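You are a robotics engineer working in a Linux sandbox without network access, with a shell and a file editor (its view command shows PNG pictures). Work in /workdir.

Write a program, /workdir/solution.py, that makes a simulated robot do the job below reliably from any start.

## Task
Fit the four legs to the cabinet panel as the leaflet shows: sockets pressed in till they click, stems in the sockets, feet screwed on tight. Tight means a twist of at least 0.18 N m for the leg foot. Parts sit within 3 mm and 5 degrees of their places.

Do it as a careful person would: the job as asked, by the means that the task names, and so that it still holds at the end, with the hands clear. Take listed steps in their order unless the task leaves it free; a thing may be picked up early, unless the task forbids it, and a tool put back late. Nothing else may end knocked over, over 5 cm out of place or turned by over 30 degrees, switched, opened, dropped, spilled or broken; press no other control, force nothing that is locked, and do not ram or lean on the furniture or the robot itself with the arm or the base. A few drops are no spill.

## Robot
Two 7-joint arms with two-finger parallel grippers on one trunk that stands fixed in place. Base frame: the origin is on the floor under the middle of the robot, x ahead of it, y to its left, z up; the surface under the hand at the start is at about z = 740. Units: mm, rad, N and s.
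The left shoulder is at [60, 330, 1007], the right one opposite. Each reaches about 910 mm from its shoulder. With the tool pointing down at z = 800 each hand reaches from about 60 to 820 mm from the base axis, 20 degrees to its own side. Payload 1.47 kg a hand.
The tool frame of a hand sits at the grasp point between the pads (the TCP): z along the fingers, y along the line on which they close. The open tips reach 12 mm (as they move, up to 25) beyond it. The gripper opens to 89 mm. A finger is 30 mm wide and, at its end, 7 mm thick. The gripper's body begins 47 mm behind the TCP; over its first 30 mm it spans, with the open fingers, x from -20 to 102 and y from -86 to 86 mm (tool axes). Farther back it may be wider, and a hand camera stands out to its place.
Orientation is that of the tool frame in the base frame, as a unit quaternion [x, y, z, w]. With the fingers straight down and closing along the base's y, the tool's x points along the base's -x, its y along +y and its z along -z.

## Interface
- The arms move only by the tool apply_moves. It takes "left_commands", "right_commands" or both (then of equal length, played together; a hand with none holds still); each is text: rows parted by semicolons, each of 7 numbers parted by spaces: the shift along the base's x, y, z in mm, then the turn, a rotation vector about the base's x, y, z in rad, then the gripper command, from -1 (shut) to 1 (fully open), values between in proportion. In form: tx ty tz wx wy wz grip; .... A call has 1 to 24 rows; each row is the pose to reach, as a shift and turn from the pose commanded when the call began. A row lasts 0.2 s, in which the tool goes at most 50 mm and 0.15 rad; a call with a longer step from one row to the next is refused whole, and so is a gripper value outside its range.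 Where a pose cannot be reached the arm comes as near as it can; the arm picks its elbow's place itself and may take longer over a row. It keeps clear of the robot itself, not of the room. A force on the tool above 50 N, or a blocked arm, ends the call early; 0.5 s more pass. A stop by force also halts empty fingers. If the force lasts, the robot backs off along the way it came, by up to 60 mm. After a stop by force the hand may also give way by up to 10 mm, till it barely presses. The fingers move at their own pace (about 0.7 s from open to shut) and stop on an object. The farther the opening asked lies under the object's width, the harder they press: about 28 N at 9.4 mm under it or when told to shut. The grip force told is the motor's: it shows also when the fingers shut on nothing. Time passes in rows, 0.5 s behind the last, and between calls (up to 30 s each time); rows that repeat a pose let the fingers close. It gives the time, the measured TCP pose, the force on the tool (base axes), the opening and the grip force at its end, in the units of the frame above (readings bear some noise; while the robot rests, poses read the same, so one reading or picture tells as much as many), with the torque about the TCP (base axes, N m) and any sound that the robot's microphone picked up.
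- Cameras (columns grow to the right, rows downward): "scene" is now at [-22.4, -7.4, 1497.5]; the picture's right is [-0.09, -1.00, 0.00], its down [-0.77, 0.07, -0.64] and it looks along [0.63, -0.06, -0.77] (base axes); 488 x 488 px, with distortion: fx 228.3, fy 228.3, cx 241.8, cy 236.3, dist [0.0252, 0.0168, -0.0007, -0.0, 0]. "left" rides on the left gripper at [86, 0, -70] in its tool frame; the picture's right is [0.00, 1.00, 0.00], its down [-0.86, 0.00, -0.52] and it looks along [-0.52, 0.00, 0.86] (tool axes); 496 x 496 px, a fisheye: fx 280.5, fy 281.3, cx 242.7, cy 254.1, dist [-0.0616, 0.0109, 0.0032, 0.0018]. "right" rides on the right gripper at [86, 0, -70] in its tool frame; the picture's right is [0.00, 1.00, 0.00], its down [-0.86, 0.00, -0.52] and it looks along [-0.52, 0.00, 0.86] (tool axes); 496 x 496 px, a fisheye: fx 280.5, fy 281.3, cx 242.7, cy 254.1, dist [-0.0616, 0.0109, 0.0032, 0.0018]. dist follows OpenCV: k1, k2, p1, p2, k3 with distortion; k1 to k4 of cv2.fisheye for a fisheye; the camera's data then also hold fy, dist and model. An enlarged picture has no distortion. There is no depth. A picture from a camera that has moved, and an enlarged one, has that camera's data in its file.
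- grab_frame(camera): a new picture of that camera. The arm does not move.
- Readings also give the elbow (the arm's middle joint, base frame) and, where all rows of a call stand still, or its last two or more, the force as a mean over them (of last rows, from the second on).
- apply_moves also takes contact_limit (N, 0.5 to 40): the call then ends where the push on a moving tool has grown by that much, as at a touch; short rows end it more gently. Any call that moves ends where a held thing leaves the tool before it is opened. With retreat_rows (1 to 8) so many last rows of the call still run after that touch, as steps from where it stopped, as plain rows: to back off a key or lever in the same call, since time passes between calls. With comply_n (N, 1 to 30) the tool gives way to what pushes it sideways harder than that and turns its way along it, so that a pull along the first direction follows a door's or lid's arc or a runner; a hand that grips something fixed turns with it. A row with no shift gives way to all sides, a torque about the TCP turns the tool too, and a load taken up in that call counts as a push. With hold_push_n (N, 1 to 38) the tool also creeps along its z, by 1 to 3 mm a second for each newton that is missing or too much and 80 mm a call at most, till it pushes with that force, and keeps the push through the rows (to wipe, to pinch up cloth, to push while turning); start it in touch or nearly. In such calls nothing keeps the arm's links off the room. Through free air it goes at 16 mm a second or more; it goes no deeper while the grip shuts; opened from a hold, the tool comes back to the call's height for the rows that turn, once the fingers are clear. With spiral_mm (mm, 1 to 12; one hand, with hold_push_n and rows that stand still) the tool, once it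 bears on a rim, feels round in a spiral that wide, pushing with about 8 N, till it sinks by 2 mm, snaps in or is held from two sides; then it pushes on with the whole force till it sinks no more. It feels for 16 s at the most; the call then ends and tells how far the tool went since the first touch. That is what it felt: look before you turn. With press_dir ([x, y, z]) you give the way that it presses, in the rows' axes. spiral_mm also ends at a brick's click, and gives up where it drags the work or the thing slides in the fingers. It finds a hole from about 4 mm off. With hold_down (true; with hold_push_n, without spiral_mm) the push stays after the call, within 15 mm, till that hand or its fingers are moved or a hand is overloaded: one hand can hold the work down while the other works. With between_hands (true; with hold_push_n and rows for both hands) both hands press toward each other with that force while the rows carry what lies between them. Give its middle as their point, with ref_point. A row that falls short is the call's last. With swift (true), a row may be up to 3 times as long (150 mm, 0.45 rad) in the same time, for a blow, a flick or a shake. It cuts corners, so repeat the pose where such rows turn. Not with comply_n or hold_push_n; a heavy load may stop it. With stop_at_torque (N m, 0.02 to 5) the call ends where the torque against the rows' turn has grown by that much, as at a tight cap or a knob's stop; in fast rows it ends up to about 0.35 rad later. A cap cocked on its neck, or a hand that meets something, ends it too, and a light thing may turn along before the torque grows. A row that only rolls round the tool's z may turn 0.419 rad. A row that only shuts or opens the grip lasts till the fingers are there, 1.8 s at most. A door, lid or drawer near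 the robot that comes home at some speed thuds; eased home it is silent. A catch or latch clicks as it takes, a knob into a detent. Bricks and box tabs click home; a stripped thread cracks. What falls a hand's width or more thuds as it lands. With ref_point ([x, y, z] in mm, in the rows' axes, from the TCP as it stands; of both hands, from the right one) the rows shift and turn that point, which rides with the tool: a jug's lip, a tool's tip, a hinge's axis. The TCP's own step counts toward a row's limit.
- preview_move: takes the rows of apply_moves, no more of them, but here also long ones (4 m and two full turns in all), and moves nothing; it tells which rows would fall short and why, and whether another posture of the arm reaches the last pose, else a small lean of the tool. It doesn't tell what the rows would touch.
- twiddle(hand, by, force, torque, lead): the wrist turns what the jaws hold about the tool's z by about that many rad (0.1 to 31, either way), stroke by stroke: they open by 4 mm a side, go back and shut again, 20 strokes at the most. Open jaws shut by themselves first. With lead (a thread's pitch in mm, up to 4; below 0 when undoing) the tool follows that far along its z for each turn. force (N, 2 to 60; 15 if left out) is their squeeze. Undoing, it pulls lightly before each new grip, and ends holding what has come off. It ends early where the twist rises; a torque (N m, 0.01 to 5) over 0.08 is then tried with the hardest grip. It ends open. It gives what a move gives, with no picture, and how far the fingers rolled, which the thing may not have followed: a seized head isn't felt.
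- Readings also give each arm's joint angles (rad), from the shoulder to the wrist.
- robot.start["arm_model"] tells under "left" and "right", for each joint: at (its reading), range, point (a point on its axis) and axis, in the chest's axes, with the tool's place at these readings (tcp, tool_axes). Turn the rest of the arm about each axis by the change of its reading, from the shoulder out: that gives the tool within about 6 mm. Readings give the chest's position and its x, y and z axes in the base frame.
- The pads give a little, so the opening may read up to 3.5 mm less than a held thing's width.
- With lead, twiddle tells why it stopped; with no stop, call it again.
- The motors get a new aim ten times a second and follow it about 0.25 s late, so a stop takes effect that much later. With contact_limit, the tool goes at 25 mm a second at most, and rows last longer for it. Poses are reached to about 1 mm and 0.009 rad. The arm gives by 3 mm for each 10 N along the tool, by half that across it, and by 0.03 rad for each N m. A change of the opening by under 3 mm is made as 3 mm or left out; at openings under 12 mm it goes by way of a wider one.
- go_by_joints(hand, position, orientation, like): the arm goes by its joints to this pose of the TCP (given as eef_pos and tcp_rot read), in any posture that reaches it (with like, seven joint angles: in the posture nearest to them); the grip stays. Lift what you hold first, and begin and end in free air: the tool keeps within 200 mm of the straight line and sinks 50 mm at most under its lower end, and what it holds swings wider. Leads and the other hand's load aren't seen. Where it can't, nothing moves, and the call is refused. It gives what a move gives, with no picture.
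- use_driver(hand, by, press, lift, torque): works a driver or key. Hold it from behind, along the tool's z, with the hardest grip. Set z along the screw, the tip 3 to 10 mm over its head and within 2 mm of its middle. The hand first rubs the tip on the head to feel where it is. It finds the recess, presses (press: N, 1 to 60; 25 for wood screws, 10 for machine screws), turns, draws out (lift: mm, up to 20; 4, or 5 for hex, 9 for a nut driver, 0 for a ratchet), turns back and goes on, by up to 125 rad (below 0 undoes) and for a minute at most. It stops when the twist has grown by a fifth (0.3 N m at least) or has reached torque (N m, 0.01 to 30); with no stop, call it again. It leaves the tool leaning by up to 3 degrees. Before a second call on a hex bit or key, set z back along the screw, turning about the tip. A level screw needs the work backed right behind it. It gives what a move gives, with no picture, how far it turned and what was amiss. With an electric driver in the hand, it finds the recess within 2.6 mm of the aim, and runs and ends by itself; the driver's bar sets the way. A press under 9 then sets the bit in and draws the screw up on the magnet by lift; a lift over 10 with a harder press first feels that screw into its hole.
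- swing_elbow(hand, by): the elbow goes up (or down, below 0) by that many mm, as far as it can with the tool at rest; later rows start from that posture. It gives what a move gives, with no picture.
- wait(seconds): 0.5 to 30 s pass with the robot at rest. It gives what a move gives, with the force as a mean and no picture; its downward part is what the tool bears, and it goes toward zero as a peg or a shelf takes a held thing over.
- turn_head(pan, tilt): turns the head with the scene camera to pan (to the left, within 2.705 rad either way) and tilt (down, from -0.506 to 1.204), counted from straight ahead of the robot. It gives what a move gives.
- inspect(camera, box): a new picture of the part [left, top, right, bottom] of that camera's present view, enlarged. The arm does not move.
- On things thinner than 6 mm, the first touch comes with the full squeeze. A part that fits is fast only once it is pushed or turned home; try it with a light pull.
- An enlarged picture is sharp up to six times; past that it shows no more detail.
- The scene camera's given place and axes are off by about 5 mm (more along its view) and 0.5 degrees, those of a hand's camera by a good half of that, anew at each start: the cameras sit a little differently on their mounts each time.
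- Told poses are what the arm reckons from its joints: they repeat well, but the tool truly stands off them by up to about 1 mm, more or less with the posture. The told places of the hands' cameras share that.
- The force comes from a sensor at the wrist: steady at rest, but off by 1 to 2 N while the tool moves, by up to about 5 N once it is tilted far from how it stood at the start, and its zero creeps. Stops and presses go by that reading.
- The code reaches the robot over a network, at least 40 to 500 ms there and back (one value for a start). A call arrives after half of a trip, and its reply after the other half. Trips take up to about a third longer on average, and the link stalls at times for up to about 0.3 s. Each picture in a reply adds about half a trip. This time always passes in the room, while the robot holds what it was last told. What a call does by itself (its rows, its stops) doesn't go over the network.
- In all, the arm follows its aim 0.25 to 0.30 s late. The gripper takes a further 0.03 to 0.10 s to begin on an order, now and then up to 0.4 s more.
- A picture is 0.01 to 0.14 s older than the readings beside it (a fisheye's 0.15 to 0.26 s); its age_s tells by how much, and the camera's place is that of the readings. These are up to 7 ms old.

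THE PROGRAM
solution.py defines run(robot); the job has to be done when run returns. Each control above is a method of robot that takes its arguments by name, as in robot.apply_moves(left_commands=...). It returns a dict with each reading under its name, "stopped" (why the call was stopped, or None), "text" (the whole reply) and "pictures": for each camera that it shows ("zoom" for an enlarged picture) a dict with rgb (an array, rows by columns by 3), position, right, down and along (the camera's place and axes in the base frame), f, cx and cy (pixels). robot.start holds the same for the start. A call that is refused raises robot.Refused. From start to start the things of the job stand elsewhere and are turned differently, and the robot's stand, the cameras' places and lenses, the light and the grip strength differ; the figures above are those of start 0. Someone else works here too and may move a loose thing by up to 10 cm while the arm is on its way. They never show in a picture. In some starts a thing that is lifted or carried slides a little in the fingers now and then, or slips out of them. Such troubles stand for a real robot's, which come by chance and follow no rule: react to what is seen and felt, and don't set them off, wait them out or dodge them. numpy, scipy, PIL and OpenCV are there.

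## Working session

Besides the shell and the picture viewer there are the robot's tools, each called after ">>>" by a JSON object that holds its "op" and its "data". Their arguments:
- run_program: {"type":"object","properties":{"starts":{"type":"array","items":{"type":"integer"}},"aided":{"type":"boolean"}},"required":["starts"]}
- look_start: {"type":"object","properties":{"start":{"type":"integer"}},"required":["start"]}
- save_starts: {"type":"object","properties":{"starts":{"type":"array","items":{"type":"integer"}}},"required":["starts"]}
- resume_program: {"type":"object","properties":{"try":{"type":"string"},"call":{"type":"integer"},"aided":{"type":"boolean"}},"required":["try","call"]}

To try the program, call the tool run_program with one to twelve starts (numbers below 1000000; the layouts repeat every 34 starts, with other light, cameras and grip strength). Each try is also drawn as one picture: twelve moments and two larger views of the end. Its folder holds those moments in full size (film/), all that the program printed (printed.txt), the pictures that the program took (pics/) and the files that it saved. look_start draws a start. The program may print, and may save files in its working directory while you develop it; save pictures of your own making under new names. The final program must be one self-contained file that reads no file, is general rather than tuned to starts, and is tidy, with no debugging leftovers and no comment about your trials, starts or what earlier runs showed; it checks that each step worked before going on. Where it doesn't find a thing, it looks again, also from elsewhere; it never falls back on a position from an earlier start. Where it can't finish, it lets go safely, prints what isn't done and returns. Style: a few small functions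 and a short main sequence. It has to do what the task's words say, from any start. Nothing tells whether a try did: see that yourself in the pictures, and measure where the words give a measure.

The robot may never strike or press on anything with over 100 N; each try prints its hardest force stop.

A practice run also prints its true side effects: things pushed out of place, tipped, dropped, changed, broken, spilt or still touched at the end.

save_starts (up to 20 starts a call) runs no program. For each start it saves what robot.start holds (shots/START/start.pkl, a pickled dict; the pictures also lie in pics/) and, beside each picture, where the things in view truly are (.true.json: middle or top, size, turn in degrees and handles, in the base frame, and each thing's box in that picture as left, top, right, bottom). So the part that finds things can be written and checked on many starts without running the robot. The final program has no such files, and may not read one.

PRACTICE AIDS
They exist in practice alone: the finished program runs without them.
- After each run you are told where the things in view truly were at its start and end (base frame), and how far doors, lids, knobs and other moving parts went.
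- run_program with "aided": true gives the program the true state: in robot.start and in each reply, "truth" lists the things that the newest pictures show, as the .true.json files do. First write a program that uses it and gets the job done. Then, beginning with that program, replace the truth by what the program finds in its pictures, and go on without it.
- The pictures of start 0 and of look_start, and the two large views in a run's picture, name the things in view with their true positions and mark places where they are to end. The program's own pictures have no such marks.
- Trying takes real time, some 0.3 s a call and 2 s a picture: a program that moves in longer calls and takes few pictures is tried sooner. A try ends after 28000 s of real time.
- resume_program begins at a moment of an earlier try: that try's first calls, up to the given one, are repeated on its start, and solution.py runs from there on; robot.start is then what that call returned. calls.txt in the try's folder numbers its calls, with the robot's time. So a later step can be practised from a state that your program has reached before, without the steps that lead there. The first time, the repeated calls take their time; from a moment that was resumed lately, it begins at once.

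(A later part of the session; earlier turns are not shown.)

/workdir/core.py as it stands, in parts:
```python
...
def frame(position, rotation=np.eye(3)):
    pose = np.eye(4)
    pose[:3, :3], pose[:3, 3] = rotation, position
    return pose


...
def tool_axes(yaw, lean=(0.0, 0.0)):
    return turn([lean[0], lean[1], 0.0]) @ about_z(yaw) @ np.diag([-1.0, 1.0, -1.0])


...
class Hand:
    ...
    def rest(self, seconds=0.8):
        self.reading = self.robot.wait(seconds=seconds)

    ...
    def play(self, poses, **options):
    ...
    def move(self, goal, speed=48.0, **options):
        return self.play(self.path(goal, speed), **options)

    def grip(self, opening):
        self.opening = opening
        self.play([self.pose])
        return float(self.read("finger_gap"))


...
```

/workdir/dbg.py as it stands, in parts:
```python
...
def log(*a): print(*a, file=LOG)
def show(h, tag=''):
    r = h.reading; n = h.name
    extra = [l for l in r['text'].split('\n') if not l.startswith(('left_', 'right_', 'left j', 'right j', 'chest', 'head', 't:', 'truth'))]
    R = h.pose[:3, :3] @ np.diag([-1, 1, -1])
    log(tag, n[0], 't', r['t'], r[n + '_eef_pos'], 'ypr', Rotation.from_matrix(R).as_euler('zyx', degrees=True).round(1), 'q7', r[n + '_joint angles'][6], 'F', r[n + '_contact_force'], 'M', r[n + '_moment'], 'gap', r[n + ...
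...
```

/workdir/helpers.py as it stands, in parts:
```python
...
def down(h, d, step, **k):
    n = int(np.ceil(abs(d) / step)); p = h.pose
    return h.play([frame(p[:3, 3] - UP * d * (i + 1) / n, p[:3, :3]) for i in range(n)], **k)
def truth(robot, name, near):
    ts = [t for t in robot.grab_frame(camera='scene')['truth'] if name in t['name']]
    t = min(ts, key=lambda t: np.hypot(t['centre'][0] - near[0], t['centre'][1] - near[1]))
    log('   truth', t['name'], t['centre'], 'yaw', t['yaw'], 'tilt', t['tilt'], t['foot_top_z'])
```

```bash
cd /workdir && ls && cat core.py
```

```text
body.py
cal0.py
core.py
dat.py
dbg.py
dev.py
helpers.py
lay.py
lib0.py
mont.py
pics
runs
shots
solution.py
start0
t1.py
t2.py
t3.py
t4.py
t5.py
t6.py
tmp
vis.py
import cv2
import numpy as np
from scipy.optimize import least_squares
from scipy.spatial.transform import Rotation

TABLE = 740.0
PANEL = TABLE + 30.0
UP = np.array([0.0, 0.0, 1.0])


def turn(vector):
    return Rotation.from_rotvec(vector).as_matrix()


def about_z(angle):
    return turn(UP * angle)


def wrap(angle, period=2 * np.pi):
    return (angle + period / 2) % period - period / 2


def frame(position, rotation=np.eye(3)):
    pose = np.eye(4)
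    pose[:3, :3], pose[:3, 3] = rotation, position
    return pose


def place(pose, points):
    return np.asarray(points, float) @ pose[:3, :3].T + pose[:3, 3]


def tool_axes(yaw, lean=(0.0, 0.0)):
    return turn([lean[0], lean[1], 0.0]) @ about_z(yaw) @ np.diag([-1.0, 1.0, -1.0])


class View:
    """A pinhole picture with the pose of its camera."""

    def __init__(self, image, pose, focus, centre):
        self.image, self.pose, self.focus, self.centre = image, pose, focus, np.array(centre)

    def pixels(self, points):
        local = (np.asarray(points, float) - self.pose[:3, 3]) @ self.pose[:3, :3]
        return self.centre + self.focus * local[..., :2] / np.maximum(local[..., 2:], 1.0)

    def on_level(self, pixels, z):
        flat = (np.asarray(pixels, float) - self.centre) / self.focus
        ray = flat @ self.pose[:3, :2].T + self.pose[:3, 2]
        return self.pose[:3, 3] + ray * (z - self.pose[2, 3]) / np.minimum(ray[..., 2:], -1e-3)

    def sample(self, pixels, image=None):
        pixels = pixels.astype(np.float32)
        return cv2.remap(self.image if image is None else image, pixels[..., 0], pixels[..., 1], cv2.INTER_LINEAR)

    def grid(self):
        rows, columns = np.indices(self.image.shape[:2])
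        return np.dstack([columns, rows])

    def from_above(self, middle, half, step):
        """The same picture as if the camera looked straight down at a rectangle round middle."""
        eye = self.pose[:3, 3]
        size = (2 * np.array(half) / step).astype(int)
        centre = (size - 1) / 2 + (middle[:2] - eye[:2]) / step
        axes = np.array([[0.0, -1, 0], [-1, 0, 0], [0, 0, -1]])
        flat = View(np.zeros(size), frame(eye, axes), (eye[2] - middle[2]) / step, centre[::-1])
        flat.image = self.sample(self.pixels(flat.on_level(flat.grid(), middle[2])))
        return flat


def camera_pose(picture):
    axes = np.array([picture["right"], picture["down"], picture["along"]]).T
    return frame(picture["position"], Rotation.from_matrix(axes).as_matrix())


def lens_pixels(lens, pose, points):
    """Where points show in a camera's own, distorted picture."""
    local = (np.asarray(points, float) - pose[:3, 3]) @ pose[:3, :3]
    across = np.hypot(local[:, 0], local[:, 1]) + 1e-9
    angle, k = np.arctan2(across, local[:, 2]), lens["dist"]
    if lens["model"] == "fisheye":
        radius = angle * np.polyval([k[3], k[2], k[1], k[0], 1], angle ** 2)
    else:
        radius = np.tan(np.minimum(angle, 1.0))
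        radius = radius * np.polyval([k[1], k[0], 1], radius ** 2)
    return [lens["cx"], lens["cy"]] + lens["f"] * local[:, :2] * (radius / across)[:, None]


def box(low, high):
    return np.array([[x, y, z] for x in (low[0], high[0]) for y in (low[1], high[1]) for z in (low[2], high[2])], float)


class Camera:
    def __init__(self, robot, name):
        self.robot, self.name, self.lens = robot, name, robot.start["pictures"][name]
        self.mount_error = np.eye(4)

    def picture(self, told_pose, points):
        """An enlarged picture that holds the points."""
        size = self.lens["rgb"].shape[0]
        pixels = np.clip(lens_pixels(self.lens, told_pose, points), 0, size - 1)
        middle, half = (pixels.max(0) + pixels.min(0)) / 2, max(np.ptp(pixels, axis=0).max() / 2, size / 12)
        corners = np.clip(np.r_[middle - half, middle + half], 0, size - 1)
        shot = self.robot.inspect(camera=self.name, box=[int(v) for v in corners])["pictures"]["zoom"]
        return View(shot["rgb"].astype(np.float32), camera_pose(shot) @ self.mount_error, shot["f"], [shot["cx"], shot["cy"]])


class Hand:
    def __init__(self, robot, name):
        self.robot, self.name, self.side = robot, name, 1 if name == "left" else -1
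        self.reading, self.opening = robot.start, 89.0 if robot.start[name + "_finger_gap"] > 85 else 0.0
        self.shoulder = np.array(robot.start["chest position"]) + robot.start["arm_model"][name]["point"][0] if "arm_model" in robot.start else np.array([60,330*self.side,1007])
        self.camera = Camera(robot, name) if name in robot.start.get("pictures", {}) else None
        self.camera_seat = np.linalg.inv(self.pose) @ camera_pose(self.camera.lens) if self.camera else None

    def read(self, what):
        return np.array(self.reading[f"{self.name}_{what}"])

    @property
    def pose(self):
        return frame(self.read("eef_pos"), Rotation.from_quat(self.read("tcp_rot")).as_matrix())

    def rest(self, seconds=0.8):
        self.reading = self.robot.wait(seconds=seconds)

    def look(self, points):
        self.rest()
        return self.camera.picture(self.pose @ self.camera_seat, points)

    def roll_of(self, pose):
        """About the angle that the last joint takes at a pose."""
        out = (pose[:3, 3] - self.shoulder) @ pose[:3, :3]
        return self.side * np.arctan2(out[1], out[0])

    def path(self, goal, speed=48.0):
        """Rows that ease from the present pose to goal, rolling the way that the last joint allows."""
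        start = self.pose
        shift, change = goal[:3, 3] - start[:3, 3], start[:3, :3].T @ goal[:3, :3]
        roll = np.arctan2(change[1, 0] - change[0, 1], change[0, 0] + change[1, 1])
        swing = Rotation.from_matrix(change @ about_z(-roll)).as_rotvec()
        joint = self.read("joint angles")[6]
        if abs(roll) > 0.5:
            wanted = self.side * (joint - self.roll_of(goal))
            roll = wanted + wrap(roll - wanted)
        count = int(max(np.linalg.norm(shift) / speed, (np.linalg.norm(swing) + abs(roll)) / 0.145)) + 2
        steps = np.minimum(np.minimum(np.arange(1, count + 1), np.arange(count, 0, -1)), 2)
        return [frame(start[:3, 3] + shift * s, start[:3, :3] @ turn(swing * s) @ about_z(roll * s))
                for s in np.cumsum(steps) / steps.sum()]

    def text(self, poses, base):
        grip = np.clip(self.opening / 44.5 - 1, -1, 1)
        rows = [[*(p[:3, 3] - base[:3, 3]), *Rotation.from_matrix(p[:3, :3] @ base[:3, :3].T).as_rotvec(), grip] for p in poses]
        return {self.name + "_commands": ";".join(" ".join(f"{v:.4f}" for v in row) for row in rows)}

    def play(self, poses, **options):
        base = self.pose
        for first in range(0, len(poses), 20):
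            part = poses[first:first + 20]
            self.reading = self.robot.apply_moves(**self.text(part, base), **options)
            base = part[-1]
            if self.reading["stopped"]:
                return False
        return True

    def move(self, goal, speed=48.0, **options):
        return self.play(self.path(goal, speed), **options)

    def grip(self, opening):
        self.opening = opening
        self.play([self.pose])
        return float(self.read("finger_gap"))


CORNERS = np.array([[x, y, 0.0] for x in (75, -75) for y in (140, -140)])
HOLES = np.array([c + [0, y, 0] for c in CORNERS for y in (0, -26, 26)])


def holes_in(view, middle, half, step):
    """Centres and radii of the round dark spots on the panel's level."""
    flat = view.from_above(middle, half, step)
    grey = cv2.GaussianBlur(flat.image.mean(2), (0, 0), 0.7)
    width = 2 * int(14 / step) + 1
    white = cv2.morphologyEx(grey, cv2.MORPH_CLOSE, np.ones((width, width), np.uint8))
    dark = (grey < 0.74 * white) & (white > 0.75 * np.percentile(white, 95))
    found = []
    for contour in cv2.findContours(dark.astype(np.uint8), cv2.RETR_LIST, cv2.CHAIN_APPROX_NONE)[0]:
        if len(contour) * step > 15:
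            points = flat.on_level(contour[:, 0], PANEL)[:, :2]
            x, y, c = np.linalg.lstsq(np.c_[2 * points, np.ones(len(points))], (points ** 2).sum(1), rcond=None)[0]
            radii = np.hypot(*(points - [x, y]).T)
            if radii.std() < 0.1 + 0.45 * step + 0.02 * radii.mean() and 3 < radii.mean() < 12:
                found.append([x, y, radii.mean()])
    return np.array(found).reshape(-1, 3)
```

```bash
cd /workdir && cat vis.py dbg.py helpers.py cal0.py body.py t4.py dat.py t5.py mont.py
```

```text
def ring(radius, count=40, phase=0.0):
    angles = phase + np.arange(count) * 2 * np.pi / count
    return radius * np.c_[np.cos(angles), np.sin(angles)]


def prism(outline, *levels):
    return np.vstack([np.c_[outline, np.full(len(outline), z)] for z in levels])


def rounded(half_x, half_y, radius):
    corner = ring(radius, 32, np.pi / 32)
    return corner + np.sign(corner) * [half_x - radius, half_y - radius]


SHAPES = {
    "socket": [np.vstack([prism(rounded(36, 23, 12), 11, 14.5), prism(rounded(35.5, 22.5, 11.5), 15)]),
               np.vstack([prism(ring(21), 15, 34.4), prism(ring(20.4), 35)]), prism(ring(9), 0, 11),
               prism(ring(3.5, 12) + [26, 0], 1, 11), prism(ring(3.5, 12) - [26, 0], 1, 11)],
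    "stem": [prism(ring(16.15, 6, np.pi / 6), 0, 20.7), prism(ring(17), 20.7, 84.4),
             np.vstack([prism(ring(13.75), 84.4, 98.5), prism(ring(12.85), 100)])],
    "foot": [prism(ring(18.2), 0, 18.7), np.vstack([prism(ring(26.2), 18.7, 27.7), prism(ring(24.2), 30)])],
}


def hull_of(view, points):
    """The points that outline a convex body in a picture, and their pixels."""
    pixels = view.pixels(points)
    order = cv2.convexHull(pixels.astype(np.float32), clockwise=False, returnPoints=False)[:, 0]
    return points[order], pixels[order]


def outward(corners):
    along = np.roll(corners, -1, 0) - corners
    length = np.linalg.norm(along, axis=1) + 1e-9
    return np.c_[along[:, 1], -along[:, 0]] / length[:, None], length


def within(corners, pixels, margin):
    normals = outward(corners)[0]
    return (pixels @ normals.T - (corners * normals).sum(1)).max(1) < margin


def silhouette(view, bodies, covers=(), spacing=4.0):
    """Points along the outline of convex bodies, their outward normals in the picture and their body's number."""
    hulls = [hull_of(view, body) for body in bodies]
    hiding = [hull_of(view, cover)[1] for cover in covers]
    found = []
    for number, (points, corners) in enumerate(hulls):
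        normals, length = outward(corners)
        ends = np.cumsum(length)
        at = np.arange(spacing / 2, ends[-1], spacing)
        edge = np.searchsorted(ends, at)
        back = ((ends[edge] - at) / length[edge])[:, None]
        samples = points[edge] * back + np.roll(points, -1, 0)[edge] * (1 - back)
        pixels = view.pixels(samples)
        keep = ((pixels > 4) & (pixels < view.image.shape[0] - 5)).all(1)
        for other in [h[1] for h in hulls if h[1] is not corners] + hiding:
            keep &= ~within(other, pixels, 1.5)
        found.append(np.c_[samples, normals[edge], np.full(len(at), number)][keep])
    found = np.vstack(found)
    return found[:, :3], found[:, 3:5], found[:, 5]


def edges_near(view, pixels, normals, reach):
    """How far along each normal the likeliest edge lies (pixels), and its contrast."""
    steps = np.arange(-np.ceil(reach) - 2, np.ceil(reach) + 2.1, 0.5)
    sideways = normals[:, None, ::-1] * [1, -1]
    line = pixels[:, None] + normals[:, None] * steps[:, None]
    colour = sum(view.sample(line + sideways * k) for k in (-1.5, 0, 1.5)) / 3
    slope = colour[:, 4:] - colour[:, :-4]
    level = colour.mean(2, keepdims=True)
    level = (level[:, 4:] + level[:, :-4]) / 2 + 20
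    tint = slope - slope.mean(2, keepdims=True) * (colour[:, 2:-2] + 20) / (colour[:, 2:-2] + 20).mean(2, keepdims=True)
    contrast = np.hypot(slope.mean(2), 2.5 * np.linalg.norm(tint, axis=2)) / np.median(level, axis=1)
    steps = steps[2:-2]
    peak = (contrast[:, 1:-1] >= contrast[:, :-2]) & (contrast[:, 1:-1] > contrast[:, 2:])
    best = (contrast[:, 1:-1] * peak * np.exp(-(steps[1:-1] / reach) ** 2)).argmax(1) + 1
    before, top, after = (contrast[np.arange(len(best)), best + k] for k in (-1, 0, 1))
    return steps[best] + np.clip(0.25 * (before - after) / np.minimum(before + after - 2 * top, -1e-6), -0.25, 0.25), top


def fit_outline(view, shape, pose, freedom, covers=(), reach=5.0):
    """Refines a part's pose on the edges in a picture; freedom is its leeway in x, y, z (mm) and about them (rad).

    Returns the pose and, for each point of the outline, its body's number and whether it lies on an edge."""
    freedom, total = np.array(freedom) + 1e-6, np.zeros(6)
    scale = view.focus / ((pose[:3, 3] - view.pose[:3, 3]) @ view.pose[:3, 2])
    for window in np.geomspace(reach * scale, 2.5, 9):
        points, normals, body = silhouette(view, [place(pose, b) for b in shape], covers)
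        if len(points) < 12:
            return pose, body, np.zeros(len(body), bool)
        pixels = view.pixels(points)
        miss, contrast = edges_near(view, pixels, normals, window)
        moves = [np.broadcast_to(axis, points.shape) for axis in np.eye(3)] + [np.cross(axis, points - pose[:3, 3]) for axis in np.eye(3)]
        slopes = np.array([((view.pixels(points + 0.01 * m) - pixels) * normals).sum(1) * 100 for m in moves]).T
        step = np.zeros(6)
        for spread in (window / 2, window / 4, window / 4, window / 4):
            weight = np.minimum(contrast / 0.2, 1) / (1 + ((miss - slopes @ step) / spread) ** 2) ** 2 / spread ** 2 / 4
            step = np.linalg.solve(slopes.T * weight @ slopes + np.diag(freedom ** -2), slopes.T * weight @ miss - total / freedom ** 2)
        total += step
        pose = frame(pose[:3, 3] + step[:3], turn(step[3:]) @ pose[:3, :3])
    return pose, body, (np.abs(miss - slopes @ step) < 0.7 + 0.2 * scale) & (contrast > 0.06)

import pickle
np.set_printoptions(precision=2, suppress=True, linewidth=200)
LOG = open('log.txt', 'w', buffering=1)
def log(*a): print(*a, file=LOG)
def show(h, tag=''):
    r = h.reading; n = h.name
    extra = [l for l in r['text'].split('\n') if not l.startswith(('left_', 'right_', 'left j', 'right j', 'chest', 'head', 't:', 'truth'))]
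    R = h.pose[:3, :3] @ np.diag([-1, 1, -1])
    log(tag, n[0], 't', r['t'], r[n + '_eef_pos'], 'ypr', Rotation.from_matrix(R).as_euler('zyx', degrees=True).round(1), 'q7', r[n + '_joint angles'][6], 'F', r[n + '_contact_force'], 'M', r[n + '_moment'], 'gap', r[n + '_finger_gap'], r[n + '_grip_force'], 'stop', r['stopped'], extra)
def pack(v): return dict(image=v.image.astype(np.uint8), pose=v.pose, focus=v.focus, centre=v.centre)

def overlay(v, shape, pose, covers=(), good=None, sc=2, name=None):
    im = cv2.resize((255 * (v.image / 255) ** 0.6).astype(np.uint8), None, fx=sc, fy=sc, interpolation=cv2.INTER_CUBIC)
    P, n, b = silhouette(v, [place(pose, x) for x in shape], covers)
    px = (v.pixels(P) + 0.5) * sc - 0.5
    for i, q in enumerate(px):
        cv2.circle(im, tuple((q * 16).round().astype(int)), 24, (0, 255, 0) if good is None or (i < len(good) and good[i]) else (255, 0, 0), -1, shift=4)
    for c in covers:
        cv2.polylines(im, [(hull_of(v, c)[1] * sc).astype(np.int32)], True, (0, 0, 255))
    if name: cv2.imwrite(name, im[..., ::-1])
    return im

def fingers(h, tip=23):
    g = h.read('finger_gap') / 2
    return [place(h.pose, box([-16, s * (g - 1), -60], [16, s * (g + 16), tip])) for s in (1, -1)]
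def settle(h, goal):
    h.move(goal); h.rest(0.5); h.play([goal]); 
def down(h, d, step, **k):
    n = int(np.ceil(abs(d) / step)); p = h.pose
    return h.play([frame(p[:3, 3] - UP * d * (i + 1) / n, p[:3, :3]) for i in range(n)], **k)
def truth(robot, name, near):
    ts = [t for t in robot.grab_frame(camera='scene')['truth'] if name in t['name']]
    t = min(ts, key=lambda t: np.hypot(t['centre'][0] - near[0], t['centre'][1] - near[1]))
    log('   truth', t['name'], t['centre'], 'yaw', t['yaw'], 'tilt', t['tilt'], t['foot_top_z'])

CAL0={'left': [[0.9999966630855897, -0.0010064910846409932, 0.002379242186556502, 0.08176775290480631], [0.0010261874456723925, 0.9999650963518864, -0.008291743923271859, 0.5373199928945015], [-0.0023708135759895462, 0.008294157802894133, 0.9999627924024617, -1.1716264293976857], [0.0, 0.0, 0.0, 1.0]], 'right': [[0.9999980101426297, -0.0017820826787678626, 0.0008966003050958947, 0.9369473684109758], [0.0017798736709789794, 0.9999953937689033, 0.0024585545938870003, -0.23541813136336498], [-0.0009009775227042593, -0.0024569538664375896, 0.9999965758027383, 1.9748784692142585], [0.0, 0.0, 0.0, 1.0]]}
def run(robot):
    h = Hand(robot, 'left')
    show(h, 'start')
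    down(h, 4, 2); show(h, 'near')
    for f in (8, 16, 24, 32, 38):
        h.play([h.pose] * 10, hold_push_n=f, comply_n=2); show(h, f'push {f}')
    h.grip(70); show(h, 'open')
    down(h, -80, 30); show(h, 'up')
    h.move(frame([200, 620, 1030], tool_axes(2.2)))
    truth(robot, 'socket', [540, 90])
from core import *
from dat import *
def view(d,err=np.eye(4)): return View(d['image'].astype(np.float32),d['pose']@err,d['focus'],d['centre'])
def err_of(p): return frame(p[:3],turn(p[3:6]))
def calib(views,C,free_layout=False):
    obs=[]
    for v in views:
        H=holes_in(v,C,(150,220),0.35)
        px=v.pixels(np.c_[H[:,:2],np.full(len(H),PANEL)])
        big=H[:,2]>7
        M=C+HOLES
        # shift by the big holes
        dd=H[big][:,None,:2]-(C+CORNERS)[None,:,:2]; k=np.linalg.norm(dd,axis=2).argmin(1); sh=np.median(dd[np.arange(len(k)),k],0)
        D=np.linalg.norm(H[:,None,:2]-sh-M[None,:,:2],axis=2); ok=D.min(1)<6
        obs.append((v,px[ok],D.argmin(1)[ok],H[ok]))
    def res(p,prior=True):
        E=err_of(p); lay=HOLES.copy()
        if free_layout: lay=np.array([np.array([x*(75+p[9]),y*(140+p[10])+k*(26+p[11]),0]) for x in (1,-1) for y in (1,-1) for k in (0,-1,1)])
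        M=place(frame(C+[p[6],p[7],0],about_z(p[8])),lay)
        r=[(View(None,v.pose@E,v.focus,v.centre).on_level(px,PANEL)-M[i])[:,:2].ravel() for v,px,i,_ in obs]
        return np.concatenate(r+([p[:3]/20,p[3:6]/0.05] if prior else []))
    s=least_squares(res,np.zeros(12 if free_layout else 9),loss='soft_l1',f_scale=0.3,x_scale='jac')
    return s.x,res(s.x,False),obs
if __name__=='__main__':
  out={}
  for s in STARTS:
    d=data(s); C=d['C']
    for h in ('left','right'):
        V=[view(x) for x in d[h]]
        p,r,obs=calib(V,C)
        p2,r2,_=calib([V[i] for i in (0,2,3,4)],C)
        p3,r3,_=calib(V,C,True)
        out[s,h]=err_of(p); out[s,h,'panel']=frame(C+[p[6],p[7],0],about_z(p[8]))
        print(s,h[0],'t',p[:3],'r',np.degrees(p[3:6]),'panel',(C[:2]+p[6:8]),'%.2f'%np.degrees(p[8]),'rms %.2f'%r.std(),[len(o[1]) for o in obs],'d4',(p2-p)[:3],np.degrees(p2-p)[3:6],'lay',p3[9:])
  pickle.dump(out,open('tmp/cal.pkl','wb'))
import pickle, glob, numpy as np
from PIL import Image
np.set_printoptions(precision=2, suppress=True, linewidth=200)
STARTS=[0,2,4,5,7,9,10,11,15,16,19]
def data(s): return pickle.load(open(f'runs/00{7 if s==0 else 8}_start{s}/data.pkl','rb'))
def save(n,im): Image.fromarray(np.clip(im,0,255).astype(np.uint8)).save(n)
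exec(open('core.py').read()+open('vis.py').read())
from dat import *
cal=pickle.load(open('tmp/cal.pkl','rb'))
def view(d,err=np.eye(4)): return View(d['image'].astype(np.float32),d['pose']@err,d['focus'],d['centre'])
def overlay(v,shape,pose,covers=(),good=None,sc=2,crop=True):
    im=cv2.resize((255*(v.image/255)**0.6).astype(np.uint8),None,fx=sc,fy=sc,interpolation=cv2.INTER_CUBIC)
    P,n,b=silhouette(v,[place(pose,x) for x in shape],covers)
    px=(v.pixels(P)+0.5)*sc-0.5
    for i,q in enumerate(px):
        cv2.circle(im,tuple((q*16).round().astype(int)),16,(0,255,0) if good is None or (i<len(good) and good[i]) else (255,0,0),-1,shift=4)
    if crop and len(px):
        c=(px.max(0)+px.min(0))/2; w=np.ptp(px,axis=0).max()+30
        im=cv2.resize(cv2.getRectSubPix(im,(int(w),int(w)),tuple(c)),(480,480),interpolation=cv2.INTER_AREA)
    return im
def grid(ims,cols):
    ims=ims+[np.zeros_like(ims[0])]*(-len(ims)%cols)
    return np.vstack([np.hstack(ims[i:i+cols]) for i in range(0,len(ims),cols)])
if __name__=='__main__':
    rng=np.random.default_rng(0); res={k:[] for k in SHAPES}; ims={k:[] for k in SHAPES}
    for s in STARTS:
        for x in data(s)['parts']:
            v=view(x,cal[s,x['hand']]); t=x['thing']; k=t['name'][4:]
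            T=frame([*t['centre'][:2],TABLE],about_z(np.radians(t['yaw'])))
            T0=frame(T[:3,3]+[*rng.normal(size=2)*1.5,0],T[:3,:3]@about_z(rng.normal()*0.05))
            P,b,g=fit_outline(v,SHAPES[k],T0,[10,10,0,0,0,0.3 if k!='foot' else 0])
            P2,b,g2=fit_outline(v,SHAPES[k],P,[10,10,10,0,0,0.3 if k!='foot' else 0],reach=1.5)
            dy=np.degrees(wrap(np.arctan2(P[1,0],P[0,0])-np.radians(t['yaw']),np.pi/3))
            res[k].append([*(P-T)[:2,3],dy,g.mean(),(P2-T)[2,3],g2.mean()])
            ims[k].append(overlay(v,SHAPES[k],P,good=g))
    for k in res:
        r=np.array(res[k]); print(k,len(r),'mean',r.mean(0),'std',r.std(0),'min',r.min(0),'max',r.max(0))
    save('tmp/a.png',grid([ims[k][i] for k in ims for i in (0,9,22,30)],4))
import sys
from PIL import Image
# usage: mont.py out cols scale files...
out=sys.argv[1]; cols=int(sys.argv[2]); sc=float(sys.argv[3])
ims=[Image.open(f).convert('RGB') for f in sys.argv[4:]]
ims=[i.resize((int(i.width*sc),int(i.height*sc)),Image.LANCZOS) for i in ims]
w=max(i.width for i in ims); h=max(i.height for i in ims)
rows=(len(ims)+cols-1)//cols
M=Image.new('RGB',(w*cols,h*rows))
for k,i in enumerate(ims): M.paste(i,((k%cols)*w,(k//cols)*h))
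M.save(out)
```

>>> {"op": "resume_program", "data": {"try": "009_start0", "call": 63, "aided": true}}

```text
start 0: the program ran to its end; ended at 100 s after 10 calls; force stops 0; side effects: none; picture: runs/010_start0/film.png
truly, at the start (base frame, mm): leg stem middle [723.0, -472.0, 790.0], turned -67.0 degrees; leg stem middle [459.0, -544.0, 790.0], turned -87.0 degrees; leg stem middle [767.0, -230.0, 790.0], turned -145.0 degrees; leg stem middle [520.0, -342.0, 790.0], turned 154.0 degrees; leg socket middle [519.0, 245.0, 757.0], turned 4.0 degrees; leg foot middle [447.0, -42.0, 755.0], turned -111.0 degrees; leg socket middle [542.0, 443.0, 757.0], turned 104.0 degrees; leg foot middle [437.0, -449.0, 755.0], turned -90.0 degrees; leg socket middle [639.0, 227.0, 757.0], turned 3.0 degrees; leg foot middle [646.0, -327.0, 755.0], turned 157.0 degrees; leg socket middle [516.0, 329.0, 757.0], turned 35.0 degrees; leg foot middle [736.0, -343.0, 755.0], turned 78.0 degrees
truly, at the end (base frame, mm): leg stem middle [723.0, -472.0, 790.0], turned -67.0 degrees; leg stem middle [459.0, -544.0, 790.0], turned -87.0 degrees; leg stem middle [767.0, -230.0, 790.0], turned -145.0 degrees; leg stem middle [520.0, -342.0, 790.0], turned 154.0 degrees; leg socket middle [540.0, 90.0, 778.0], turned 90.0 degrees; leg foot middle [447.0, -42.0, 755.0], turned -111.0 degrees; leg socket middle [542.0, 443.0, 757.0], turned 104.0 degrees; leg foot middle [437.0, -449.0, 755.0], turned -90.0 degrees; leg socket middle [639.0, 227.0, 757.0], turned 3.0 degrees; leg foot middle [646.0, -327.0, 755.0], turned 157.0 degrees; leg socket middle [516.0, 329.0, 757.0], turned 35.0 degrees; leg foot middle [736.0, -343.0, 755.0], turned 78.0 degrees
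```

```bash
cd /workdir && cat runs/010_start0/log.txt; ls runs/010_start0 runs/010_start0/film; cat runs/010_start0/calls.txt | tail -15 | cut -c1-250
```

```text
start l t 79.1 [539.7, 90.6, 813.7] ypr [179.9  -0.7  -0.6] q7 0.318 F [-0.1, 0.1, -0.1] M [-0.01, -0.02, 0.0] gap 38.5 28.2 stop None []
near l t 80.1 [539.4, 90.6, 810.4] ypr [180.   -0.6  -0.5] q7 0.316 F [-0.6, 0.5, 0.4] M [0.02, 0.06, 0.03] gap 38.5 27.9 stop None []
push 8 l t 82.7 [539.2, 90.8, 808.4] ypr [179.9  -0.8  -0.7] q7 0.312 F [-2.1, 0.6, 8.0] M [0.03, 0.1, 0.01] gap 38.5 27.9 stop None []
push 16 l t 85.3 [538.9, 90.7, 806.4] ypr [179.9  -1.3  -0.8] q7 0.312 F [-2.4, 2.0, 16.6] M [0.1, 0.1, -0.03] gap 38.5 27.4 stop None []
push 24 l t 87.9 [538.8, 91.1, 805.3] ypr [179.9  -1.5  -0.8] q7 0.312 F [-1.6, 1.7, 24.7] M [0.09, 0.07, -0.01] gap 38.5 28.4 stop None []
push 32 l t 90.5 [539.1, 90.5, 800.4] ypr [180.   -1.6  -0.8] q7 0.312 F [-2.5, 1.8, 31.9] M [0.15, -0.02, 0.05] gap 38.5 27.9 stop None ['heard: snap']
push 38 l t 93.1 [539.2, 90.4, 799.9] ypr [180.   -1.5  -0.3] q7 0.321 F [-1.6, 1.2, 36.9] M [0.19, 0.07, -0.02] gap 38.5 27.9 stop None []
open l t 94.8 [539.4, 90.5, 799.7] ypr [180.   -1.4  -0.2] q7 0.325 F [0.3, 0.0, 0.2] M [0.0, 0.05, 0.0] gap 69.6 0.1 stop None []
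up l t 96.0 [527.7, 96.3, 853.9] ypr [180.    0.    0.3] q7 0.367 F [0.3, 0.1, 0.0] M [-0.02, 0.05, 0.0] gap 69.6 0.0 stop None []
   truth leg socket [540.0, 90.0, 778.0] yaw 90.0 tilt 0 [760.0, 795.0]
runs/010_start0:
calls.txt
film
film.png
log.txt
pics
printed.txt
solution.py

runs/010_start0/film:
00_0s.png
01_10s.png
02_16s.png
03_28s.png
04_39s.png
05_50s.png
06_56s.png
07_67s.png
08_79s.png
09_91s.png
10_96s.png
11_100s.png
59 74.8 s inspect
60 76.2 s apply_moves
61 77.3 s wait
62 78.0 s apply_moves
63 79.1 s wait
64 80.1 s apply_moves
65 82.7 s apply_moves
66 85.3 s apply_moves
67 87.9 s apply_moves
68 90.5 s apply_moves
69 93.1 s apply_moves
70 94.8 s apply_moves
71 96.0 s apply_moves
72 100.3 s apply_moves
73 100.4 s grab_frame
```

```bash
cd /workdir && cat > mk.sh <<'E'
#!/bin/sh
cat core.py vis.py dbg.py cal0.py helpers.py body.py > solution.py
E
chmod +x mk.sh && cat > body.py <<'E'
def run(robot):
    h = Hand(robot, 'left')
    show(h, 'start')
    down(h, 4, 2); show(h, 'near')
    h.play([h.pose] * 24, hold_push_n=37, comply_n=2); show(h, f'push')
    log(h.reading['text'][:3000])
    h.rest(1); show(h, 'rest')
    h.play([h.pose]*3); show(h, 'zero')
    h.grip(70); show(h, 'open')
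    h.rest(1); show(h, 'rest')
    h.play([h.pose]*3); show(h, 'zero')
    down(h, -10, 30); show(h, 'up 10')
    h.rest(1); show(h, 'rest')
    down(h, -70, 30); show(h, 'up')
    h.rest(1); show(h, 'rest')
    h.move(frame([200, 620, 1030], tool_axes(2.2)))
    truth(robot, 'socket', [540, 90])
E
./mk.sh
```

```text
(no output)
```

>>> {"op": "resume_program", "data": {"try": "009_start0", "call": 63, "aided": true}}

```text
start 0: the program ran to its end; ended at 102 s after 14 calls; force stops 0; side effects: none; picture: runs/011_start0/film.png
truly, at the start (base frame, mm): leg stem middle [723.0, -472.0, 790.0], turned -67.0 degrees; leg stem middle [459.0, -544.0, 790.0], turned -87.0 degrees; leg stem middle [767.0, -230.0, 790.0], turned -145.0 degrees; leg stem middle [520.0, -342.0, 790.0], turned 154.0 degrees; leg socket middle [519.0, 245.0, 757.0], turned 4.0 degrees; leg foot middle [447.0, -42.0, 755.0], turned -111.0 degrees; leg socket middle [542.0, 443.0, 757.0], turned 104.0 degrees; leg foot middle [437.0, -449.0, 755.0], turned -90.0 degrees; leg socket middle [639.0, 227.0, 757.0], turned 3.0 degrees; leg foot middle [646.0, -327.0, 755.0], turned 157.0 degrees; leg socket middle [516.0, 329.0, 757.0], turned 35.0 degrees; leg foot middle [736.0, -343.0, 755.0], turned 78.0 degrees
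truly, at the end (base frame, mm): leg stem middle [723.0, -472.0, 790.0], turned -67.0 degrees; leg stem middle [459.0, -544.0, 790.0], turned -87.0 degrees; leg stem middle [767.0, -230.0, 790.0], turned -145.0 degrees; leg stem middle [520.0, -342.0, 790.0], turned 154.0 degrees; leg socket middle [540.0, 90.0, 778.0], turned 90.0 degrees; leg foot middle [447.0, -42.0, 755.0], turned -111.0 degrees; leg socket middle [542.0, 443.0, 757.0], turned 104.0 degrees; leg foot middle [437.0, -449.0, 755.0], turned -90.0 degrees; leg socket middle [639.0, 227.0, 757.0], turned 3.0 degrees; leg foot middle [646.0, -327.0, 755.0], turned 157.0 degrees; leg socket middle [516.0, 329.0, 757.0], turned 35.0 degrees; leg foot middle [736.0, -343.0, 755.0], turned 78.0 degrees
```

```bash
cd /workdir && cat runs/011_start0/log.txt | cut -c1-400
```

```text
start l t 79.1 [539.7, 90.6, 813.7] ypr [179.9  -0.7  -0.6] q7 0.318 F [-0.1, 0.1, -0.1] M [-0.01, -0.02, 0.0] gap 38.5 28.2 stop None []
near l t 80.1 [539.4, 90.6, 810.4] ypr [180.   -0.6  -0.5] q7 0.316 F [-0.6, 0.5, 0.4] M [0.02, 0.06, 0.03] gap 38.5 27.9 stop None []
push l t 86.1 [539.6, 90.4, 799.4] ypr [180.   -0.9  -0.1] q7 0.319 F [0.7, -0.6, 36.3] M [0.29, 0.05, 0.14] gap 38.5 28.1 stop None []
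t: 86.1
left_eef_pos: [539.6, 90.4, 799.4]
left_tcp_rot: [1.0, 0.0, 0.008, 0.001]
left_contact_force: [0.7, -0.6, 36.3]
left_mean force: [0.34, -0.34, 36.83]
left_moment: [0.29, 0.05, 0.14]
left_finger_gap: 38.5
left_grip_force: 28.1
left_joint angles: [0.773, 0.463, -0.328, 1.974, 0.211, 0.724, 0.319]
left_elbow: [197.0, 220.2, 1247.0]
right_eef_pos: [199.2, -620.4, 1030.3]
right_tcp_rot: [0.892, 0.452, 0.002, -0.001]
right_contact_force: [0.2, -0.1, 0.0]
right_mean force: [0.16, -0.08, 0.0]
right_moment: [0.0, 0.03, 0.0]
right_finger_gap: 88.9
right_grip_force: 0.0
right_joint angles: [0.218, -1.045, -0.848, 2.288, -0.709, 1.674, -1.323]
right_elbow: [-162.0, -420.0, 1184.1]
left joints allow a turn about the tool's z of: [4.189, -3.316]
chest position: [-0.7, -0.2, 1007.0]
chest axes: [[1.0, 0.0, 0.0006], [0.0, 1.0, 0.0001], [-0.0006, -0.0001, 1.0]]
head pan, tilt: [-0.093, 0.881]
rest l t 87.7 [539.6, 90.4, 799.3] ypr [179.9  -0.7  -0.1] q7 0.318 F [1.7, -0.7, 36.5] M [0.06, 0.55, -0.2] gap 38.5 28.4 stop None []
zero l t 88.9 [539.7, 90.4, 799.3] ypr [179.9  -0.6  -0.1] q7 0.316 F [3.2, -0.9, 34.0] M [-0.11, 0.09, 0.0] gap 38.5 28.0 stop None []
open l t 90.5 [539.7, 90.4, 799.2] ypr [179.9  -0.3  -0.1] q7 0.319 F [0.2, -0.1, 0.2] M [0.01, 0.03, 0.0] gap 69.6 0.0 stop None []
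rest l t 92.1 [539.7, 90.4, 799.3] ypr [179.9  -0.3  -0.1] q7 0.319 F [0.2, -0.1, 0.2] M [0.01, 0.03, 0.0] gap 69.6 0.1 stop None []
zero l t 93.3 [539.7, 90.4, 799.3] ypr [179.9  -0.3  -0.1] q7 0.319 F [0.3, -0.1, 0.2] M [0.01, 0.04, 0.0] gap 69.6 0.1 stop None []
up 10 l t 94.1 [535.0, 93.1, 793.0] ypr [-179.8   -0.1    0. ] q7 0.319 F [5.7, -2.4, 9.6] M [-0.43, -0.06, 0.17] gap 71.0 4.1 stop None []
rest l t 95.7 [534.9, 93.6, 793.1] ypr [-179.9   -0.2   -0.1] q7 0.316 F [6.2, -2.3, 9.6] M [-0.43, -0.04, 0.22] gap 71.0 4.1 stop None []
up l t 96.9 [528.7, 95.4, 854.0] ypr [179.6   0.7   1.1] q7 0.367 F [0.1, 0.0, 0.1] M [0.0, 0.01, 0.0] gap 69.6 0.1 stop None []
rest l t 98.5 [528.8, 95.6, 853.7] ypr [179.6   0.8   1. ] q7 0.367 F [0.1, 0.1, 0.1] M [-0.01, 0.01, 0.0] gap 69.6 0.1 stop None []
   truth leg socket [540.0, 90.0, 778.0] yaw 90.0 tilt 0 [760.0, 795.0]
```

```bash
cd /workdir && cat runs/009_start0/log.txt | cut -c1-260 | tail -32; sed -n '/^def run/,$p' runs/009_start0/solution.py
```

```text
 [ 0.    0.    0.    1.  ]]
[[-0.   -1.    0.01 -0.64]
 [-1.    0.    0.    0.52]
 [-0.   -0.01 -1.   40.95]
 [ 0.    0.    0.    1.  ]] 0.9921259842519685
[[539.42 116.22   4.27]
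 [539.57  64.19   4.26]
 [539.52  90.19  10.2 ]]
pre l t 79.1 [539.8, 90.7, 813.9] ypr [179.9  -0.7  -0.6] q7 0.318 F [-0.1, 0.1, -0.1] M [-0.01, -0.02, 0.0] gap 38.5 27.4 stop None []
[[  1.    -0.     0.01 539.59]
 [ -0.    -1.    -0.    90.86]
 [  0.01   0.    -1.   813.95]
 [  0.     0.     0.     1.  ]]
step l t 79.9 [539.8, 90.6, 812.6] ypr [179.9  -0.7  -0.6] q7 0.316 F [0.1, 0.0, -0.2] M [0.0, 0.02, 0.0] gap 38.5 28.0 stop None []
step l t 80.7 [539.5, 90.7, 811.6] ypr [179.9  -0.7  -0.6] q7 0.316 F [0.1, 0.2, 0.1] M [-0.02, 0.02, 0.0] gap 38.5 27.9 stop None []
step l t 81.5 [539.3, 90.8, 810.4] ypr [180.   -0.6  -0.5] q7 0.316 F [-0.3, 0.3, 0.4] M [0.03, 0.03, 0.0] gap 38.5 28.6 stop None []
step l t 82.3 [539.6, 90.7, 809.6] ypr [179.9  -0.6  -0.5] q7 0.314 F [-1.2, 0.8, 3.0] M [0.02, 0.08, -0.01] gap 38.5 27.8 stop None []
step l t 83.1 [539.6, 90.7, 809.1] ypr [179.9  -0.6  -0.5] q7 0.314 F [-2.1, 1.3, 5.5] M [0.04, 0.11, -0.01] gap 38.5 27.6 stop None []
step l t 83.9 [539.5, 90.5, 808.6] ypr [179.9  -0.6  -0.5] q7 0.312 F [-2.9, 1.6, 7.4] M [0.08, 0.15, 0.0] gap 38.5 27.3 stop None []
step l t 84.7 [539.5, 90.5, 808.1] ypr [179.9  -0.6  -0.5] q7 0.312 F [-3.8, 2.1, 9.3] M [0.08, 0.19, 0.0] gap 38.5 28.2 stop None []
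step l t 85.5 [539.5, 90.8, 807.7] ypr [179.9  -0.5  -0.6] q7 0.312 F [-4.8, 2.5, 10.9] M [0.06, 0.19, 0.01] gap 38.5 27.8 stop None []
step l t 86.3 [539.4, 90.7, 806.8] ypr [179.9  -0.5  -0.5] q7 0.311 F [-5.5, 2.8, 12.3] M [0.1, 0.22, -0.01] gap 38.5 27.9 stop None []
step l t 87.1 [539.5, 90.7, 806.7] ypr [179.9  -0.3  -0.5] q7 0.311 F [-6.0, 3.3, 13.6] M [0.11, 0.26, 0.01] gap 38.5 27.4 stop None []
step l t 87.9 [539.5, 90.6, 806.3] ypr [179.9  -0.3  -0.5] q7 0.311 F [-7.7, 4.0, 16.7] M [0.13, 0.31, 0.02] gap 38.5 27.5 stop None []
step l t 88.7 [539.8, 90.4, 806.0] ypr [179.9  -0.3  -0.5] q7 0.311 F [-8.8, 4.5, 18.8] M [0.14, 0.34, 0.0] gap 38.5 27.5 stop None []
step l t 89.5 [539.8, 90.4, 805.7] ypr [179.9  -0.3  -0.5] q7 0.311 F [-9.7, 4.9, 20.7] M [0.18, 0.38, 0.0] gap 38.5 28.0 stop None []
step l t 90.3 [539.8, 90.4, 805.5] ypr [179.9  -0.3  -0.5] q7 0.311 F [-10.7, 5.4, 22.6] M [0.19, 0.4, 0.0] gap 38.5 27.7 stop None []
step l t 91.1 [539.9, 90.5, 805.0] ypr [179.9  -0.3  -0.5] q7 0.309 F [-11.9, 6.1, 25.5] M [0.22, 0.44, 0.02] gap 38.5 28.2 stop None []
step l t 91.9 [540.4, 90.5, 804.5] ypr [179.9  -0.3  -0.5] q7 0.309 F [-12.1, 6.4, 26.8] M [0.22, 0.46, 0.02] gap 38.5 28.5 stop None []
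open l t 95.5 [540.6, 90.6, 804.2] ypr [179.9  -0.5  -0.5] q7 0.312 F [0.1, 0.0, 0.2] M [0.0, 0.02, 0.0] gap 69.6 0.0 stop None []
up l t 96.7 [539.3, 90.9, 870.0] ypr [180.   -0.5  -0.5] q7 0.358 F [0.1, 0.1, -0.1] M [-0.01, 0.02, 0.0] gap 69.6 0.0 stop None []
[{'name': 'leg socket', 'centre': [541.0, 90.0, 781.0], 'size': [72.0, 46.0, 35.0], 'yaw': 90.0, 'tilt': 3, 'foot_top_z': [763.0, 800.0]}, {'name': 'leg socket', 'centre': [542.0, 443.0, 757.0], 'size': [72.0, 46.0, 35.0], 'yaw': 104.0, 'tilt': 0, 'foot_top_z'
def run(robot):
    L, R = Hand(robot, 'left'), Hand(robot, 'right')
    for h in (L, R): h.camera.mount_error = np.array(CAL0[h.name])
    R.move(frame([200, -620, 1030], tool_axes(-2.2)))
    h = L; h.rest(0.5)
    h.move(frame([580, 20, 810], tool_axes(0.5)))
    for g in (89, 70, 52, 42, 34, 20, 0):
        h.grip(g); h.move(frame([580, 20, 800], tool_axes(0.5))); h.rest(0.5)
        down(h, 24, 2, contact_limit=3); h.rest(0.5); show(h, f'touch {g}')
        h.move(frame([580, 20, 805], tool_axes(0.5)))
    h.grip(70)
    h.move(frame([580, 20, 880], tool_axes(0.5)))
    S = frame([519, 245, TABLE], about_z(np.radians(4)))
    yaw = np.radians(94)
    h.move(frame([519, 245, 870], tool_axes(yaw)))
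    v = h.look(place(S, box([-55, -55, 0], [55, 55, 35])))
    S, b, g = fit_outline(v, SHAPES['socket'], S, [10, 10, 0, 0, 0, .3]); log('S', S[:3, 3], g.mean())
    G = frame(S[:3, 3] + [0, 0, 41], tool_axes(yaw))
    h.move(frame(G[:3, 3] + UP * 15, G[:3, :3])); settle(h, G); show(h, 'at')
    h.grip(0); show(h, 'shut')
    held = np.linalg.inv(h.pose) @ S; log(held)
    h.move(frame([519, 245, 860], tool_axes(yaw)))
    hole = np.array([540.2, 90.4, PANEL])
    h.move(frame(hole + UP * 100, tool_axes(np.pi)))
    v = h.look(np.vstack([place(h.pose @ held, box([-40, -28, 0], [40, 28, 35])), box(hole - [15, 35, 0], hole + [15, 35, 0])]))
    P, b, g = fit_outline(v, SHAPES['socket'], h.pose @ held, [3, 3, 3, .03, .03, .1], fingers(h), 3)
    overlay(v, SHAPES['socket'], P, fingers(h), g, name='ov1.png')
    held = np.linalg.inv(h.pose) @ P; log(held, g.mean())
    H = holes_in(v, hole, (30, 50), 0.2); log(H)
    H = H[np.argsort(H[:, 1])]
    T = frame([*H[:, :2].mean(0), PANEL + 3], about_z(np.arctan2(*(H[-1] - H[0])[1::-1])))
    if T[:3, 0] @ P[:3, 0] < 0: T = T @ frame([0, 0, 0], about_z(np.pi))
    settle(h, T @ np.linalg.inv(held)); h.rest(0.5); show(h, 'pre'); log(T @ np.linalg.inv(held))
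    for i in range(16):
        down(h, 1.5, 1.5); show(h, 'step')
        if abs(h.read('contact_force')[2]) > 36: break
    h.look(box(hole - 50, hole + 50))
    h.grip(70); show(h, 'open')
    down(h, -80, 30); show(h, 'up')
    log([t for t in robot.grab_frame(camera='left')['truth'] if 'socket' in t['name']])
    h.move(frame([200, 620, 1030], tool_axes(2.2)))
```

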